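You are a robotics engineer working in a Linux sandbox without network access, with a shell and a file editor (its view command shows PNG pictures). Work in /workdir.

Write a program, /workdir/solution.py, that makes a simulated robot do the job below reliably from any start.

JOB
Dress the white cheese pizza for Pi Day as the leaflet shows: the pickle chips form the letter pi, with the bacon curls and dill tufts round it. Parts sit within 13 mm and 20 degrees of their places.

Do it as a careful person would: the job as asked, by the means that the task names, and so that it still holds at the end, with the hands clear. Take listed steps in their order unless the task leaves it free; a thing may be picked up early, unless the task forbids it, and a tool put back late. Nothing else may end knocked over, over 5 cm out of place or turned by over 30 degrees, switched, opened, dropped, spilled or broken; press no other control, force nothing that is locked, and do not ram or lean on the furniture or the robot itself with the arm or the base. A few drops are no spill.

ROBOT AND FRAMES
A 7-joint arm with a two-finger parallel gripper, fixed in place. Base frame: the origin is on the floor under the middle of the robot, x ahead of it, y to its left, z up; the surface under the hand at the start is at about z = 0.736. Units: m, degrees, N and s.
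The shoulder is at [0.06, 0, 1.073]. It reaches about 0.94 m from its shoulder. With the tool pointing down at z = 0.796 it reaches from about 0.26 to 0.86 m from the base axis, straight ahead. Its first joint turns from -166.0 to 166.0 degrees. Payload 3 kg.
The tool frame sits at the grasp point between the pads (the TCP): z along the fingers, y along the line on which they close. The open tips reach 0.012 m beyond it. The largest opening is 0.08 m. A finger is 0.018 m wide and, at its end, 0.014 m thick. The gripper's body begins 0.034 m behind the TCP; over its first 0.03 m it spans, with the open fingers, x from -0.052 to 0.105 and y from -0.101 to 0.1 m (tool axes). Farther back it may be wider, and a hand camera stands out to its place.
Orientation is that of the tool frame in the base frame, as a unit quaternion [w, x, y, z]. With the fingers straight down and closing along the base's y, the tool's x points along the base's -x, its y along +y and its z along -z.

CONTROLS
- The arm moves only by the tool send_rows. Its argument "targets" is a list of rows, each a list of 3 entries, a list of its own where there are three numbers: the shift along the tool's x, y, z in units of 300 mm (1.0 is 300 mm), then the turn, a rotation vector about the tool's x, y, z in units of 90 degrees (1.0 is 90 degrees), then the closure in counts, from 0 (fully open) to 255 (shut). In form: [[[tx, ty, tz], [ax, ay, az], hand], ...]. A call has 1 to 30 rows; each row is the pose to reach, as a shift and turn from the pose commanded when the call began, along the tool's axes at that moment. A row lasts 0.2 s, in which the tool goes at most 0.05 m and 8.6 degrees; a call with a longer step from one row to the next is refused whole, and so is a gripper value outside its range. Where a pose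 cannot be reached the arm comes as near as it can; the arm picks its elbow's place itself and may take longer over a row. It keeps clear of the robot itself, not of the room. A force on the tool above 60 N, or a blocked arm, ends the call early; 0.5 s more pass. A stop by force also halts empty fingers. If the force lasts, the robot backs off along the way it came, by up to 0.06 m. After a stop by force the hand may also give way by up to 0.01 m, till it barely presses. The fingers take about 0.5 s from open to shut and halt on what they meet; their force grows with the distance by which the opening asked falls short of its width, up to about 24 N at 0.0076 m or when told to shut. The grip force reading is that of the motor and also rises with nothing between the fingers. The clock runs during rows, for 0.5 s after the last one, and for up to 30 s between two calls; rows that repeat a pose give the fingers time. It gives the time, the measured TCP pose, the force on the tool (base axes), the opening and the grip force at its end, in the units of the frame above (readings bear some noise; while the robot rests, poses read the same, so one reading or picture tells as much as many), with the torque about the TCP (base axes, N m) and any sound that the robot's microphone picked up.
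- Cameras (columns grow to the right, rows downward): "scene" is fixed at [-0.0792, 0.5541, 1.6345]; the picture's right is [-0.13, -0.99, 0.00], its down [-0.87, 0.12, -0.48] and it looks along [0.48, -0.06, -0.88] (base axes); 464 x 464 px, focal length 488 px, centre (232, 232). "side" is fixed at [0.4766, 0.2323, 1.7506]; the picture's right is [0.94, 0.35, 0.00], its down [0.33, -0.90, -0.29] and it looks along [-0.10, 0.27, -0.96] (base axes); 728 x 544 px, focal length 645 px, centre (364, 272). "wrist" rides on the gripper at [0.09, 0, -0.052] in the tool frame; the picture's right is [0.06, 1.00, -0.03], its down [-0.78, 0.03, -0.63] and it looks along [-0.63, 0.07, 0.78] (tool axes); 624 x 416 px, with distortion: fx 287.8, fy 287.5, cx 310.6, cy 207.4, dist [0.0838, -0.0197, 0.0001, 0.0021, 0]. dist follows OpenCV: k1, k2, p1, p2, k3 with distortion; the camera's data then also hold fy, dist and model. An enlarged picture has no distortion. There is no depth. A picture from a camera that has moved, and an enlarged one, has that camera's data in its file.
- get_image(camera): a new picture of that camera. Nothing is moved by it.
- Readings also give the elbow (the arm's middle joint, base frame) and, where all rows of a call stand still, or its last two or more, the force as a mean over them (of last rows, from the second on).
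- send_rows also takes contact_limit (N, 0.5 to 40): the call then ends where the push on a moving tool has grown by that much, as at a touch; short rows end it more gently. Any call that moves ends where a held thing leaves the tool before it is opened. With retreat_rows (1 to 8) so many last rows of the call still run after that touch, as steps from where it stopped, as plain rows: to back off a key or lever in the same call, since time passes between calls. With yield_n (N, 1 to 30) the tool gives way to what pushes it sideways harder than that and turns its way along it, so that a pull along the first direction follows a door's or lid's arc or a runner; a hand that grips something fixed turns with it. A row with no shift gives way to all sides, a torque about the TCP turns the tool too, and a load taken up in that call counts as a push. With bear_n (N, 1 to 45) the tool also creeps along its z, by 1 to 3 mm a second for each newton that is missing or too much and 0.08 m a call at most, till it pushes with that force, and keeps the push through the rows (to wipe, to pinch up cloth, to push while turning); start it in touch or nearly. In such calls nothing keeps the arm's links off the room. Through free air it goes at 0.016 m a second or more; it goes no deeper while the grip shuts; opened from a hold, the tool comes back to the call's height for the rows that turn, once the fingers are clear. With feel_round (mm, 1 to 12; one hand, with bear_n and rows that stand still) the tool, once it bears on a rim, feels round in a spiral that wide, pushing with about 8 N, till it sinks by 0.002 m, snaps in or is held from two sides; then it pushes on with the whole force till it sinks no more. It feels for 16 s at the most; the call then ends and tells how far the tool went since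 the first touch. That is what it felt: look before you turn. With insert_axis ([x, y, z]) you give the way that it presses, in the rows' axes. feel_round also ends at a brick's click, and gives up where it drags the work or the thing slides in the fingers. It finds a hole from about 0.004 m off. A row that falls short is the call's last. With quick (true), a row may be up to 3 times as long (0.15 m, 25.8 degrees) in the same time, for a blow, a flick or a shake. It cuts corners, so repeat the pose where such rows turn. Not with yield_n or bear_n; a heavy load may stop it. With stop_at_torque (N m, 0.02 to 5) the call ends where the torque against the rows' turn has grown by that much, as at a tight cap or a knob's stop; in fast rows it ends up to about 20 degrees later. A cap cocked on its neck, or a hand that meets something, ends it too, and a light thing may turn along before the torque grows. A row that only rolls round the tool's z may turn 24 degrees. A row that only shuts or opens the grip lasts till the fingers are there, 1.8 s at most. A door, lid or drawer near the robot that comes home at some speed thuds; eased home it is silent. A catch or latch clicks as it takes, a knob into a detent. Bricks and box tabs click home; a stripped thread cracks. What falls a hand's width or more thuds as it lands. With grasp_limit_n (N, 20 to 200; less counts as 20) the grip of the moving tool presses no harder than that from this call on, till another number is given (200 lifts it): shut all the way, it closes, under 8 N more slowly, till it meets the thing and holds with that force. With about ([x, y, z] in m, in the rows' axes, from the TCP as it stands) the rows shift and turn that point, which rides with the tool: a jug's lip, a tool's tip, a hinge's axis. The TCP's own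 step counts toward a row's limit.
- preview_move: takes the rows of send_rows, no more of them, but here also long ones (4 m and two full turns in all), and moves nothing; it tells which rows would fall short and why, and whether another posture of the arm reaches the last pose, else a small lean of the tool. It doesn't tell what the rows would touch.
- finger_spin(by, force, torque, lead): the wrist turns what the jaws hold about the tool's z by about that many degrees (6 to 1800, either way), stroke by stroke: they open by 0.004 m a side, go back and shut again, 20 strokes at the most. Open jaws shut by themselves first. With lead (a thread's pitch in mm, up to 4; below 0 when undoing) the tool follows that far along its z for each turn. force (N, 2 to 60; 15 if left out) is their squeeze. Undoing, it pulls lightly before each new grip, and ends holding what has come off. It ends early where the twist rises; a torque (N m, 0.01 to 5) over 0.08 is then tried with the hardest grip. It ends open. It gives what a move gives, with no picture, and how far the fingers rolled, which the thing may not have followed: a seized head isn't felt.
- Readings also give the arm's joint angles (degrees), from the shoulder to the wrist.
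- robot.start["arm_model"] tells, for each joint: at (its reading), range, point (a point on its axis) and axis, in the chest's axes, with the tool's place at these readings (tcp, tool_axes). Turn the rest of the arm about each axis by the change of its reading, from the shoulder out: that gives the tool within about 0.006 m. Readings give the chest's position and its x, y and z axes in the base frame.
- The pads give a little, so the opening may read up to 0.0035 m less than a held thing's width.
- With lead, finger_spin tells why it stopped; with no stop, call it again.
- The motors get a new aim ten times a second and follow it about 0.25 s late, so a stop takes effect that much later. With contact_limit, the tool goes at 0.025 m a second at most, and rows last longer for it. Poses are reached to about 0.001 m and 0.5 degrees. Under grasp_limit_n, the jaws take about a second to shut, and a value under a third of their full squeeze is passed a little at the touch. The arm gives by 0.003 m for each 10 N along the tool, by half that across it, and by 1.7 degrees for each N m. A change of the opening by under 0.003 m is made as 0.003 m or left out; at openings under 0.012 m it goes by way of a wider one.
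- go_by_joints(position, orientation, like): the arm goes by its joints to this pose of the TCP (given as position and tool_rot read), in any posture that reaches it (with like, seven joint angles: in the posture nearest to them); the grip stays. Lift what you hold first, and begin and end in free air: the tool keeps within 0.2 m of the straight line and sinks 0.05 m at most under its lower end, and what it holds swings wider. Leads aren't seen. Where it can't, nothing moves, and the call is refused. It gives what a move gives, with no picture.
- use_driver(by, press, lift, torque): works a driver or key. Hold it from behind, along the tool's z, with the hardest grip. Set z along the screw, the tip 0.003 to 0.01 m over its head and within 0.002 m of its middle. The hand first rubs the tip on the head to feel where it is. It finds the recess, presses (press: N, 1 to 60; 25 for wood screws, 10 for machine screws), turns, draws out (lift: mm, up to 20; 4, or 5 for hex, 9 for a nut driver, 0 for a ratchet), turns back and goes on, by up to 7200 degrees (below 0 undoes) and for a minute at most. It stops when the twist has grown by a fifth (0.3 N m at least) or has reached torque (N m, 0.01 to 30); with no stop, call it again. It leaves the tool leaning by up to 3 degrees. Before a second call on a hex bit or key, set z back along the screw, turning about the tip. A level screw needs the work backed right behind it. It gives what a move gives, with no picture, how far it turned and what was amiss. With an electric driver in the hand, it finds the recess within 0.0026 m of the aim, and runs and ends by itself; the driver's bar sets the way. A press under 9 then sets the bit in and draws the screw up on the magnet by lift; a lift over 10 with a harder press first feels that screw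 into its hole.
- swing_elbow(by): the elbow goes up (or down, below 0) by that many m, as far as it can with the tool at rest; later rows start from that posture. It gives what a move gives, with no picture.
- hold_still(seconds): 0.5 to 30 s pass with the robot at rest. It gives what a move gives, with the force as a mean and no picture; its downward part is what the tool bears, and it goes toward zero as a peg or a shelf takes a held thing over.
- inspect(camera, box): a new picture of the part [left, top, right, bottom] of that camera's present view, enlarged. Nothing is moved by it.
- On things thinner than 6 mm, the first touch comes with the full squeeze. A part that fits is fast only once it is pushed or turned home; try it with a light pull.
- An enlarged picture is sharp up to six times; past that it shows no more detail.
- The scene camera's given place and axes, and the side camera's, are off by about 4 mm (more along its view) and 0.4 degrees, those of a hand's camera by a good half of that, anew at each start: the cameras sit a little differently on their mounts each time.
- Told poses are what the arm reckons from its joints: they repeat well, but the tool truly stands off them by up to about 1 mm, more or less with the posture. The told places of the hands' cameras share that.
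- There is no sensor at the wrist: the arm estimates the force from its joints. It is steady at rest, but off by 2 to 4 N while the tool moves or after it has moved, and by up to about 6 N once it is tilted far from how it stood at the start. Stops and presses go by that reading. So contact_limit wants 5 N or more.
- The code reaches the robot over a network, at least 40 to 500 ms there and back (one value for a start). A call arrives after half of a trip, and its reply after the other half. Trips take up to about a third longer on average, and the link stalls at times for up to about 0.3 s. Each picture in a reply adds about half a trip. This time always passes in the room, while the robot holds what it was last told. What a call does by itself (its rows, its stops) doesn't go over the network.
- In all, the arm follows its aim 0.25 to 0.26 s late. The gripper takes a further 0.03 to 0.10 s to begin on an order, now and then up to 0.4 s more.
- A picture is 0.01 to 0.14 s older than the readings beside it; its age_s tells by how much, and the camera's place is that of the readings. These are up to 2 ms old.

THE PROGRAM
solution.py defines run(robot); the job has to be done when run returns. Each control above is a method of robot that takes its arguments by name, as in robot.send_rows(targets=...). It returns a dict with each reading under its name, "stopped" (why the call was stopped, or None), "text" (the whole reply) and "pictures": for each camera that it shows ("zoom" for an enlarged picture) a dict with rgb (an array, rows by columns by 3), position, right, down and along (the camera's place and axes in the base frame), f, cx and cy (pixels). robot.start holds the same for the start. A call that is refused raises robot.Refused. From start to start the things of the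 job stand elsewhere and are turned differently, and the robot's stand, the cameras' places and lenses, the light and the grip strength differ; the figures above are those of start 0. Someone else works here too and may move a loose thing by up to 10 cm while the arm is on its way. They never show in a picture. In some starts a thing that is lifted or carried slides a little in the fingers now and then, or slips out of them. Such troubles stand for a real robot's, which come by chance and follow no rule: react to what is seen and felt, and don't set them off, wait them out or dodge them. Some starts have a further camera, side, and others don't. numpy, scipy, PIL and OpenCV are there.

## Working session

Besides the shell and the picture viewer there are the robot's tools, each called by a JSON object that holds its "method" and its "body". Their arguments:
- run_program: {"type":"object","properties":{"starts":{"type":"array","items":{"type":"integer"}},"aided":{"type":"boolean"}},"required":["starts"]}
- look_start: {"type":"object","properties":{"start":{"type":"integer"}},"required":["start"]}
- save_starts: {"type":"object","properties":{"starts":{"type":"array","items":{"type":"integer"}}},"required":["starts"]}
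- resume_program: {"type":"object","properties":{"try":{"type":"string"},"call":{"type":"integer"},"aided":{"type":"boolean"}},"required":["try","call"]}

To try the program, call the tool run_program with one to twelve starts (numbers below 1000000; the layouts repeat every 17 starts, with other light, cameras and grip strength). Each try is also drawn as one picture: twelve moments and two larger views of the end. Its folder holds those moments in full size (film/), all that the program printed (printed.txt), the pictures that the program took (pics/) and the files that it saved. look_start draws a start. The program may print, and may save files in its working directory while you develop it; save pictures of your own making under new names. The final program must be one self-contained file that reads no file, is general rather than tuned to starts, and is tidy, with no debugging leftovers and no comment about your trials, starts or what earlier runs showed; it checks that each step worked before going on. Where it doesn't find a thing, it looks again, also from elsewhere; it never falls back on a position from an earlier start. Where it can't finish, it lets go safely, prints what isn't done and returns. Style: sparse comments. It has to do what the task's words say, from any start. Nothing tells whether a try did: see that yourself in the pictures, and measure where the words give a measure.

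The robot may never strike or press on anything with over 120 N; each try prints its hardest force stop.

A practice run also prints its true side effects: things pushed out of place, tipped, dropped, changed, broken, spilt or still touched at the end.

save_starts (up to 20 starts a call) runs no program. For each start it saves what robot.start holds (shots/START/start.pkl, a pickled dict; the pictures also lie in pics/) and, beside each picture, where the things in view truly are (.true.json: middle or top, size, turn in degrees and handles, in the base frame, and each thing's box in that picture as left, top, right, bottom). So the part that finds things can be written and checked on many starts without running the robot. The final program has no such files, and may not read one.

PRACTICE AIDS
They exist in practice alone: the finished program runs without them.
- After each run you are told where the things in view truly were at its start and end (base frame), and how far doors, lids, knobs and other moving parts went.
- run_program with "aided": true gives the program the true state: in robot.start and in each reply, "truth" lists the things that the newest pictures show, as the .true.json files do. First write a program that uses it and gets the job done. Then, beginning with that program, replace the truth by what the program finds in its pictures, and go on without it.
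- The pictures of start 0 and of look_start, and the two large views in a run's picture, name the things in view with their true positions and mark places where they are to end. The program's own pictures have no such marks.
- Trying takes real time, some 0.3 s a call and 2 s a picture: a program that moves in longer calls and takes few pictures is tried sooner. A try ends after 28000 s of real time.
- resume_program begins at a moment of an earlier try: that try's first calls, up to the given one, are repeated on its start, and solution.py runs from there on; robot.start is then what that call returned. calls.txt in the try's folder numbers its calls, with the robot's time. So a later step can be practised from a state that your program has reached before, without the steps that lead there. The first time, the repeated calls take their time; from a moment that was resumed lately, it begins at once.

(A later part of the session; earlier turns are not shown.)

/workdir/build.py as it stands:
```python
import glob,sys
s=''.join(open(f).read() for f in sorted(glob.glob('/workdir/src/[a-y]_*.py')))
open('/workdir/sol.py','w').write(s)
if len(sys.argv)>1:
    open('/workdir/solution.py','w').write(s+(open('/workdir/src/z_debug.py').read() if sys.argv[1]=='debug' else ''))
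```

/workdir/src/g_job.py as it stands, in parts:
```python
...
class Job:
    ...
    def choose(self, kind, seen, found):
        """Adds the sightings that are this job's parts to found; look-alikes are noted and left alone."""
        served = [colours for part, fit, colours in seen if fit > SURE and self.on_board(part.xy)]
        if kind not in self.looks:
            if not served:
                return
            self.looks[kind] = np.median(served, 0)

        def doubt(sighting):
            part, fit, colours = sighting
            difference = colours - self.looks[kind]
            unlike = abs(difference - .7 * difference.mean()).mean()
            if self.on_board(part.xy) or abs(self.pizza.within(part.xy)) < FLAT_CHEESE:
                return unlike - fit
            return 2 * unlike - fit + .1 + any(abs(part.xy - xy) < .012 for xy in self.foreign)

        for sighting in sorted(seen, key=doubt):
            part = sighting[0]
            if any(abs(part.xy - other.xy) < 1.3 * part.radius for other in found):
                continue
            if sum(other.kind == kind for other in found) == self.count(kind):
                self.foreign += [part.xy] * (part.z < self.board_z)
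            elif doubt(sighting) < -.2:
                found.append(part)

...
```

```bash
cd /workdir && cat runs/016_start33/trace.txt; python - <<'E'
s=open('/workdir/src/g_job.py').read()
s=s.replace('''                self.foreign += [part.xy] * (part.z < self.board_z)
''','''                if part.z < self.board_z:
                    self.foreign.append(part.xy)
''')
open('/workdir/src/g_job.py','w').write(s)
E
python build.py debug
```

```text
    #1 find_pizza w80.0/80.0 f0.1 F[-0.  1. -0.] q[ 47 -34   1 133   1  73  -1]  
  find_pizza  -> <pizza 0.5100,0.5150 z0.7650 R0.1400 t0.0>
  measure_pizza  -> V4 <pizza 0.5012,0.5147 z0.7650 R0.1480 t353.0>
  survey  -> None parts [13, 3, 3] unknown 19 boards 2 mount [0. 0. 0. 0. 0. 0.]
    #27 touch w3.9/4.7 f0.0 F[-1. -0.  1.] q[ 54  70  36  64 -41  57 -74] ODD ["stopped in row 8: the force on the tool changed by as much as was asked; the commanded pose now lies on the row's line, as far along as the tool got
    #29 touch w3.9/4.7 f0.1 F[ 1. -0.  1.] q[ 54  70  36  65 -41  57 -74] ODD ["stopped in row 10: the force on the tool changed by as much as was asked; the commanded pose now lies on the row's line, as far along as the tool go
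  touch  0.2407+0.7331j 0.7497 -> 0.7417
  measure_cheese  -> None <pizza 0.5012,0.5147 z0.7626 R0.1480 t353.0>
  measure_pizza  -> V16 <pizza 0.4997,0.5106 z0.7626 R0.1486 t353.0>
    #39 stand_back w80.0/80.0 f0.1 F[ 1.  0. -0.] q[ 49 -32   1 129   1  75   0]  
real 116s cpu 7s
```

{"method": "run_program", "body": {"starts": [33], "aided": true}}

```text
start 33: the program ran to its end; ended at 455 s after 310 calls; force stops 0; side effects: pi dill is still touched; picture: runs/017_start33/film.png
truly, at the start (base frame, m): pickle chip middle [0.238, 0.563, 0.745], turned -24.0 degrees; pickle chip middle [0.189, 0.588, 0.745], turned -72.0 degrees; pickle chip middle [0.144, 0.614, 0.745], turned 168.0 degrees; pickle chip middle [0.101, 0.641, 0.745], turned -126.0 degrees; pickle chip middle [0.264, 0.61, 0.745], turned 113.0 degrees; pickle chip middle [0.219, 0.634, 0.745], turned -32.0 degrees; pickle chip middle [0.172, 0.66, 0.745], turned -10.0 degrees; pickle chip middle [0.126, 0.69, 0.745], turned 173.0 degrees; pickle chip middle [0.292, 0.656, 0.745], turned -128.0 degrees; pickle chip middle [0.246, 0.682, 0.745], turned 157.0 degrees; pickle chip middle [0.198, 0.706, 0.745], turned -29.0 degrees; pickle chip middle [0.152, 0.734, 0.745], turned -93.0 degrees; pickle chip middle [0.318, 0.701, 0.745], turned -156.0 degrees; bacon curl middle [0.622, 0.307, 0.748], turned 3.0 degrees; bacon curl middle [0.659, 0.348, 0.748], turned -53.0 degrees; bacon curl middle [0.731, 0.418, 0.748], turned 8.0 degrees
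truly, at the end (base frame, m): pickle chip middle [0.474, 0.56, 0.766], turned -7.0 degrees; pickle chip middle [0.473, 0.527, 0.766], turned -8.0 degrees; pickle chip middle [0.505, 0.555, 0.766], turned 174.0 degrees; pickle chip middle [0.538, 0.553, 0.766], turned 174.0 degrees; pickle chip middle [0.53, 0.52, 0.766], turned 172.0 degrees; pickle chip middle [0.443, 0.563, 0.766], turned -7.0 degrees; pickle chip middle [0.569, 0.547, 0.766], turned -6.0 degrees; pickle chip middle [0.468, 0.494, 0.766], turned 173.0 degrees; pickle chip middle [0.526, 0.489, 0.766], turned 176.0 degrees; pickle chip middle [0.526, 0.457, 0.766], turned 171.0 degrees; pickle chip middle [0.42, 0.541, 0.766], turned -7.0 degrees; pickle chip middle [0.456, 0.466, 0.766], turned 175.0 degrees; pickle chip middle [0.555, 0.442, 0.766], turned 174.0 degrees; bacon curl middle [0.427, 0.483, 0.769], turned -6.0 degrees; bacon curl middle [0.512, 0.592, 0.769], turned -5.0 degrees; bacon curl middle [0.577, 0.478, 0.769], turned -6.0 degrees
Stopped, as the hand met something. Not done: 3 x dill tuft.
```

```bash
cd /workdir && cut -c1-170 runs/017_start33/trace.txt | sed -n '9,34p'; echo ...; cut -c1-200 runs/017_start33/trace.txt | tail -42
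```

```text
  measure_pizza  -> V16 <pizza 0.4997,0.5112 z0.7627 R0.1486 t353.0>
    #39 stand_back w80.0/80.0 f0.1 F[-1.  0. -1.] q[ 48 -32   1 129   1  75   0]  
  survey  -> None parts [13, 3, 3] unknown 7 boards 2 mount [ 0.0033 -0.0021 -0.0009 -0.0028 -0.0001 -0.0005]
> carry  <chip 0.2379,0.5626 z0.7416 t154> <chip 0.4733,0.5591 z0.7627 t353> (0.113 97.456 116.456 0) @80s
    locate[pick] V20 fit 0.74 off -0.6+0.9j
    #47 set_hand w25.5/25.1 f2.6 F[ 1. -0.  1.] q[ 64  38   8 116 -11  26 -18]  
    locate[pick] V21 fit 0.09 off 2.1+3.9j
  pick  <chip 0.2379,0.5626 z0.7416 t154> 97.456 0 -> True
  pizza_stayed  V22 0.4733+0.5591j -> True
    #54 set_hand w31.7/32.0 f0.0 F[0. 1. 0.] q[ 44  50  11  89 -11  42 -57]  
    locate[carry] V23 fit 0.61 off 0.3+0.9j
  carry  -> True
> carry  <chip 0.1885,0.5880 z0.7416 t107> <chip 0.4726,0.5271 z0.7627 t353> (0.4934 42.676 108.676 0) @101s
    locate[pick] V24 fit 0.79 off 0.0+0.0j
    #60 set_hand w25.3/25.1 f3.1 F[ 1. -0.  1.] q[ 78  39   0 113   0  27  35]  
    locate[pick] V25 fit 0.11 off 1.8+4.8j
  pick  <chip 0.1885,0.5880 z0.7416 t107> 42.676 0 -> True
  pizza_stayed  V26 0.4726+0.5271j -> True
    #67 set_hand w32.3/32.0 f0.1 F[0. 2. 1.] q[ 44  45   8  98 -10  37 -51]  
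    locate[carry] V27 fit 0.46 off 0.6-3.0j
  carry  -> True
> carry  <chip 0.1432,0.6139 z0.7416 t166> <chip 0.5048,0.5552 z0.7627 t353> (0.2578 172.284 179.284 0) @120s
    locate[pick] V28 fit 0.75 off -0.3+0.6j
    #73 set_hand w24.8/25.1 f0.3 F[ 1. -0.  1.] q[ 61  44  21 108 -27  33 -73]  
    locate[pick] V29 fit 0.17 off -2.4+4.2j
  pick  <chip 0.1432,0.6139 z0.7416 t166> 172.284 0 -> True
...
    locate[pick] V87 fit 0.09 off -3.6-3.3j
  pick  <curl 0.7319,0.4191 z0.7415 t5> 76.9565 7 -> True
    #262 set_hand w28.4/28.2 f0.0 F[1. 1. 1.] q[ 26  42   4 110   7  24 -52]  
    locate[carry] V89 fit 0.79 off 0.0-0.9j
  carry  -> True
  set_aside  -> True
> carry  <curl 0.6098,0.3137 z0.7415 t3> <curl 0.5781,0.4792 z0.7627 t353> (1.3962 19.7122 9.8858 0) @397s
    locate[pick] V90 fit 0.83 off 0.6-0.3j
    #268 set_hand w22.1/21.3 f3.4 F[1. 1. 0.] q[ 41  44 -11 105  15  32   0]  
    locate[pick] V91 fit 0.07 off -0.6+5.7j
  pick  <curl 0.6098,0.3137 z0.7415 t3> 19.7122 0 -> True
  pizza_stayed  V92 0.5781+0.4792j -> True
    #275 set_hand w28.3/28.2 f0.1 F[ 0. -0.  0.] q[ 53  52 -12  86  14  44  25]  
    locate[carry] V93 fit 0.80 off 0.0+0.3j
  carry  -> True
> examine  <tuft 0.6587,0.2778 z0.7415 tNone> @414s
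    locate[examine] V94 fit 0.89 off -1.8-1.2j
  examine  -> True
> set_aside  <tuft 0.6569,0.2766 z0.7415 t159> @417s
> carry  <tuft 0.6569,0.2766 z0.7415 t159> <tuft 0.6098,0.3146 z0.7415 tNone> (0.0246 69.866 74.7829 0) @417s
    locate[pick] V95 fit 0.87 off 0.0+1.2j
    #283 set_hand w20.4/20.4 f0.2 F[0. 0. 0.] q[ 28  46  -4  99   5  34 -48]  
    locate[pick] V96 fit 0.06 off 5.7+0.3j
  pick  <tuft 0.6569,0.2766 z0.7415 t159> 69.866 0 -> True
    #290 set_hand w27.4/27.3 f0.2 F[1. 1. 1.] q[ 32  43  -3 106   4  31 -47]  
    locate[carry] V98 fit 0.87 off 0.0+0.6j
  carry  -> True
  set_aside  -> True
> set_aside  <tuft 0.6098,0.3152 z0.7415 t164> @434s
> carry  <tuft 0.6098,0.3152 z0.7415 t164> <tuft 0.6098,0.3146 z0.7415 tNone> (0.0002 74.83 74.7829 0) @434s
    locate[pick] V99 fit 0.87 off -0.3+0.0j
    #296 set_hand w20.4/20.4 f0.1 F[ 1. -0.  1.] q[ 32  43  -2 106   3  30 -47]  
    locate[pick] V100 fit 0.49 off -5.7+1.8j
  pick  <tuft 0.6098,0.3152 z0.7415 t164> 74.83 0 -> True
    #301 go w20.5/20.4 f0.4 F[-1.  1. 10.] q[ 33  42  -3 106   4  32 -48]  
    #302 go w20.6/20.4 f0.7 F[-2.  1. 22.] q[ 33  42  -3 106   4  32 -48]  
    #303 go w20.5/20.4 f0.0 F[ 0.  1. 28.] q[ 33  42  -3 106   4  32 -48]  
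> put_back  @450s
    #307 go w20.4/20.4 f0.1 F[-0. -1. 11.] q[ 32  42  -2 106   3  32 -47]  
    #308 go w20.4/20.4 f0.1 F[-1. -1. 21.] q[ 32  42  -3 106   3  32 -47]  
    #309 go w20.4/20.4 f0.1 F[-1. -3. 30.] q[ 32  42  -3 106   3  32 -46]  
real 432s cpu 11s
```

View /workdir/runs/017_start33/film.png

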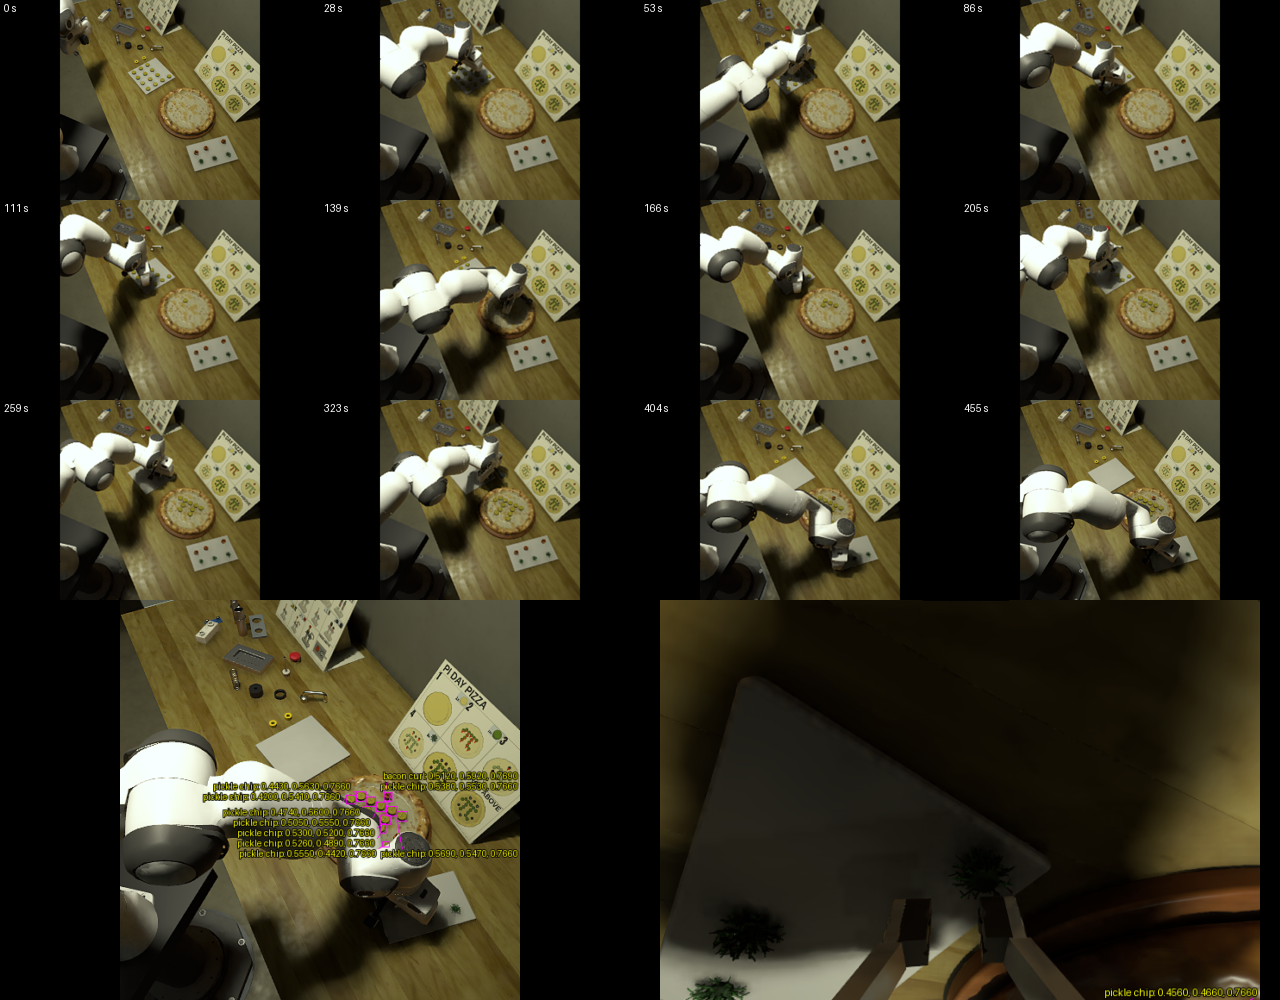

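```bash
cd /workdir && cat src/a_core.py src/f_arm.py
```

```text
"""Dresses the pizza as the leaflet behind it shows.

Places on the table are complex numbers x + iy in the base frame; angles are in degrees.
"""
from contextlib import suppress
from dataclasses import dataclass, replace

import cv2
import numpy as np
from scipy import ndimage
from scipy.optimize import least_squares, linear_sum_assignment
from scipy.signal import fftconvolve
from scipy.spatial.transform import Rotation

CHIP, CURL, TUFT = 'pickle chip', 'bacon curl', 'dill tuft'
KINDS = (CHIP, CURL, TUFT)
HEIGHT_PER_RADIUS = {CHIP: .66, CURL: 1.16, TUFT: .95}
SYMMETRY = {CHIP: 180, CURL: 360, TUFT: 360}
TABLE = .736
SHOULDER = np.array([.06, 0, 1.073])
UP = np.array([0, 0, 1.])
DEGREES = np.arange(360)


class Trouble(Exception):
    pass


def spin(degrees):
    return np.exp(1j * np.radians(degrees))


def wrap(degrees, period=360):
    return (degrees + period / 2) % period - period / 2


def point(xy, z=0.):
    return np.stack(np.broadcast_arrays(np.real(xy), np.imag(xy), z), -1)


def level(points):
    return points[..., 0] + 1j * points[..., 1]


def bearing(xy):
    return np.angle(xy - level(SHOULDER), deg=True)


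def grid(half, step):
    line = np.arange(-round(half / step), round(half / step) + 1) * step
    return line + 1j * line[:, None]


def polar(radii):
    return np.multiply.outer(spin(DEGREES), radii)


def remap(image, pixels, outside=0):
    maps = pixels.real.astype(np.float32), pixels.imag.astype(np.float32)
    return cv2.remap(image, *maps, cv2.INTER_LINEAR, borderValue=(outside,) * 3)


def blur(image, sigma):
    return cv2.GaussianBlur(np.asarray(image, np.float32), (0, 0), sigma)


def smooth(image, sigma):
    """A blur that does not spread NaN."""
    known = np.isfinite(image)
    return np.where(known, blur(np.nan_to_num(image), sigma) / (blur(known, sigma) + 1e-6), np.float32(np.nan))


def disc(radius):
    return (abs(grid(radius, 1)) <= radius).astype(np.uint8)


def opened(mask, radius):
    return cv2.morphologyEx(mask.astype(np.uint8), cv2.MORPH_OPEN, disc(radius)) > 0


def blobs(mask, smallest, largest=np.inf):
    count, labels, stats, _ = cv2.connectedComponentsWithStats(mask.astype(np.uint8))
    return [labels == i for i in range(1, count) if smallest <= stats[i, cv2.CC_STAT_AREA] <= largest]


def peaks(image, apart, least):
    """Indices of an image's local maxima, the highest first."""
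    tops = (image == ndimage.maximum_filter(image, 2 * apart + 1)) & (image > least)
    found = []
    for index in sorted(zip(*np.nonzero(tops)), key=lambda i: -image[i]):
        if all(abs(np.subtract(index, other)).max() > apart for other in found):
            found.append(index)
    return found


def tones(rgb):
    """Logarithmic brightness, red against green and green against blue."""
    r, g, b = np.moveaxis(np.log(rgb + 4), -1, 0)
    return (r + g + b) / 3, r - g, g - b


def gradient(image):
    return (cv2.Sobel(image, -1, 1, 0) + 1j * cv2.Sobel(image, -1, 0, 1)) / 8


def edges(rgb, sigma, span):
    """Edge strength against that nearby, with the normal's angle doubled."""
    light, red, yellow = tones(blur(rgb, sigma))
    field = np.nan_to_num(sum(gradient(tone) ** 2 for tone in (light, 2 * red, yellow)))
    field /= np.sqrt(abs(field) + 1e-9)
    return field / (blur(abs(field), span) + .01)


class View:
    """A picture with its camera."""

    def __init__(self, picture):
        self.rgb = np.asarray(picture['rgb'], np.float32)
        self.eye = np.array(picture['position'], float)
        self.axes = np.stack([picture[k] for k in ('right', 'down', 'along')], 1)
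        self.focal = picture['f']
        self.centre = np.array([picture['cx'], picture['cy']]) - .5
        self.mount = np.zeros(6)

    def project(self, points):
        turn = Rotation.from_rotvec(self.mount[3:]).as_matrix()
        local = ((points - self.eye) @ self.axes - self.mount[:3]) @ turn
        return local[..., :2] / np.maximum(local[..., 2:], 1e-3) * self.focal + self.centre

    def hit(self, pixel, z):
        """Where the ray through a pixel meets the height z."""
        eye = self.eye + self.axes @ self.mount[:3]
        ray = self.axes @ Rotation.from_rotvec(self.mount[3:]).apply(np.append((pixel - self.centre) / self.focal, 1))
        return complex(level(eye + ray * (z - eye[2]) / ray[2]))

    def sample(self, points):
        """Colours at a 2D array of points; NaN outside the picture."""
        pixels = self.project(points).astype(np.float32)
        rows, columns = pixels.shape[0] // 2, pixels.shape[1] // 2
        stride = np.linalg.norm(pixels[rows, columns] - pixels[rows - 1, columns - 1])
        source = blur(self.rgb, stride / 4) if 2 < stride < 30 else self.rgb
        return cv2.remap(source, pixels, None, cv2.INTER_LINEAR, borderValue=(np.nan,) * 3)

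    def slant(self, spot):
        """How far a point seems to move outward for each metre that it rises."""
        return level(spot - self.eye) / (self.eye[2] - spot[..., 2])


FINGER_REACH, FINGER_HALF_WIDTH, FINGER_THICKNESS = .012, .009, .015
HAND = np.array([(x, side * y, z) for x, y in ((-.052, 0), (-.052, .04), (-.042, .07), (-.032, .101), (0, .101),
                                               (.032, .101), (.07, .07), (.105, .045), (.105, 0))
                 for side in (-1, 1) for z in (-.034, -.065, -.095)])


def pose(xy, z, yaw, tilt=0.):
    """At a yaw equal to the bearing the camera is on the robot's side, and a tilt leans the fingers away from it."""
    return np.array([xy.real, xy.imag, z, yaw, tilt])


def attitude(yaw, tilt):
    return Rotation.from_euler('ZY', [yaw, 180 - tilt], degrees=True).as_matrix()


def hand_points(at):
    return at[:3] + HAND @ attitude(*at[3:]).T


def reach_left(at):
    """How much further the arm could stretch."""
    axis = attitude(*at[3:])[:, 2]
    wrist = at[:3] - .207 * axis - SHOULDER
    return .709 - np.hypot(wrist @ axis, np.linalg.norm(np.cross(wrist, axis)) - .088)


def closure(width):
    return int(np.clip(round(255 * (1 - width / .08)), 0, 255))


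class Arm:
    def __init__(self, robot):
        self.robot = robot
        self.hand = 0
        self.page = None
        self.mount = np.zeros(6)
        self.note(robot.start)
        self.camera = View(robot.start['pictures']['wrist'])
        self.camera_place = (self.camera.eye - self.pose[:3]) @ self.axes
        self.camera_axes = self.axes.T @ self.camera.axes

    def note(self, reply):
        self.reply = reply
        self.axes = Rotation.from_quat(np.roll(reply['tool_rot'], -1)).as_matrix()
        position = np.array(reply['position'], float)
        yaw, pitch, _ = Rotation.from_matrix(self.axes @ attitude(0, 0)).as_euler('ZYX', degrees=True)
        about = bearing(level(position)) - reply['joint angles'][6]
        self.pose = np.append(position, [about + wrap(yaw - about), -pitch])

    def room(self, at):
        """What is left of the arm's reach and of the distance to the leaflet."""
        return min(reach_left(at), self.page.distance(hand_points(at)).min() - .012 if self.page else 1)

    def is_at(self, goal):
        return np.linalg.norm((self.pose - goal)[:3]) < .004 and np.linalg.norm((self.pose - goal)[3:]) < 2.5

    def route(self, goals, step):
        def line(a, b, length):
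            count = max(np.linalg.norm((b - a)[:3]) / length, np.linalg.norm((b - a)[3:]) / 8, 1)
            return list(np.linspace(a, b, int(np.ceil(count)) + 1)[1:])

        path = [self.pose]
        for goal in goals:
            for at in line(path[-1], goal, step)[:-1]:
                for _ in range(20):
                    if at[2] < TABLE + .055 or self.room(at) > -.004:
                        break
                    at[:3] -= point(.003 * spin(bearing(level(at))))
                path += line(path[-1], at, .048)
            path += line(path[-1], goal, .048)
        return path[1:] + path[-1:]

    def send(self, steps, **options):
        """Runs (pose, closure) steps; False if the robot ended them early."""
        for first in range(0, len(steps), 30):
            batch = steps[first:first + 30]
            rows = [[((at - self.pose)[:3] @ self.axes / .3).tolist(),
                     (Rotation.from_matrix(self.axes.T @ attitude(*at[3:])).as_rotvec(degrees=True) / 90).tolist(), hand]
                    for at, hand in batch]
            self.note(self.robot.send_rows(targets=rows, **options))
            if self.reply['stopped'] or not self.is_at(batch[-1][0]):
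                return False
        return True

    def go(self, *goals, step=.04):
        for goal in goals:
            for _ in range(5):
                if self.send([(at, self.hand) for at in self.route([goal], step)]):
                    break
                if np.linalg.norm(self.reply['contact_force']) > 25:
                    raise Trouble('the hand met something')
            if not self.is_at(goal):
                raise Trouble('the arm did not get where it had to')

    def swing(self, goal):
        """Goes by joints into the posture with the elbow on top; for high poses only."""
        side = float(bearing(level(goal)))
        quaternion = np.roll(Rotation.from_matrix(attitude(*goal[3:])).as_quat(), 1)
        try:
            self.note(self.robot.go_by_joints(position=goal[:3].tolist(), orientation=quaternion.tolist(),
                                              like=[side, 0, 0, 120, 0, 60, side - float(goal[3])]))
        except self.robot.Refused:
            pass
        self.go(goal)

    def rise(self, z):
        if self.pose[2] < z - .005:
            self.go(self.pose + np.append(self.axes[:, 2] * (z - self.pose[2]) / self.axes[2, 2], [0, 0]), step=.012)

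    def set_hand(self, hand):
        """Moves the fingers by the smallest strokes that they make."""
        stroke = 10 if hand > self.hand else -10
        stairs = list(range(hand, self.hand + stroke - np.sign(stroke), -stroke))[:4][::-1]
        self.hand = hand
        if not self.send([(self.pose, value) for value in stairs + [hand] * 2]):
            self.send([(self.pose, hand)] * 3)

    def facing(self, target, eye, yaw, off_axis=27):
        """The pose that has the camera at eye and the target clear of the fingers."""
        sight = target - eye
        tilt = np.degrees(np.arctan2((level(sight) * spin(-yaw)).real, -sight[2])) - off_axis
        return np.append(eye - attitude(yaw, tilt) @ self.camera_place, [yaw, tilt])

    def look(self, points=None):
        """A wrist picture, enlarged to the given points."""
        size = np.array(self.camera.rgb.shape[1::-1])
        low, high = np.zeros(2), size
        if points is not None:
            self.camera.eye = self.pose[:3] + self.axes @ self.camera_place
            self.camera.axes = self.axes @ self.camera_axes
            pixels = self.camera.project(points.reshape(-1, 3))
            low = np.clip(pixels.min(0), 0, size - 40)
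            high = np.clip(pixels.max(0), low + 40, size)
        view = View(self.robot.inspect(camera='wrist', box=[int(v) for v in (*low, *high)])['pictures']['zoom'])
        view.mount = self.mount
        return view

    def look_round(self, xy, z, radius):
        return self.look(point(xy + polar(radius), z))

    def touch(self, xy, z):
        """The height of the hard surface near z, felt twice alike."""
        self.hand = 240
        at = pose(xy, z + FINGER_REACH + .018, self.pose[3])
        self.go(pose(xy, self.pose[2], at[3]))
        felt = [np.inf]
        for _ in range(5):
            self.go(at, step=.02)
            self.send([(at - [0, 0, .0008 * k, 0, 0], self.hand) for k in range(1, 50)], contact_limit=5)
            if not self.reply['stopped']:
                break
            felt.append(self.pose[2] - FINGER_REACH)
            if abs(felt[-1] - felt[-2]) < .0008:
                self.rise(z + .07)
                self.hand = 0
                return np.mean(felt[-2:])
            at[2] = self.pose[2] + .005
        raise Trouble('the board could not be felt')
```

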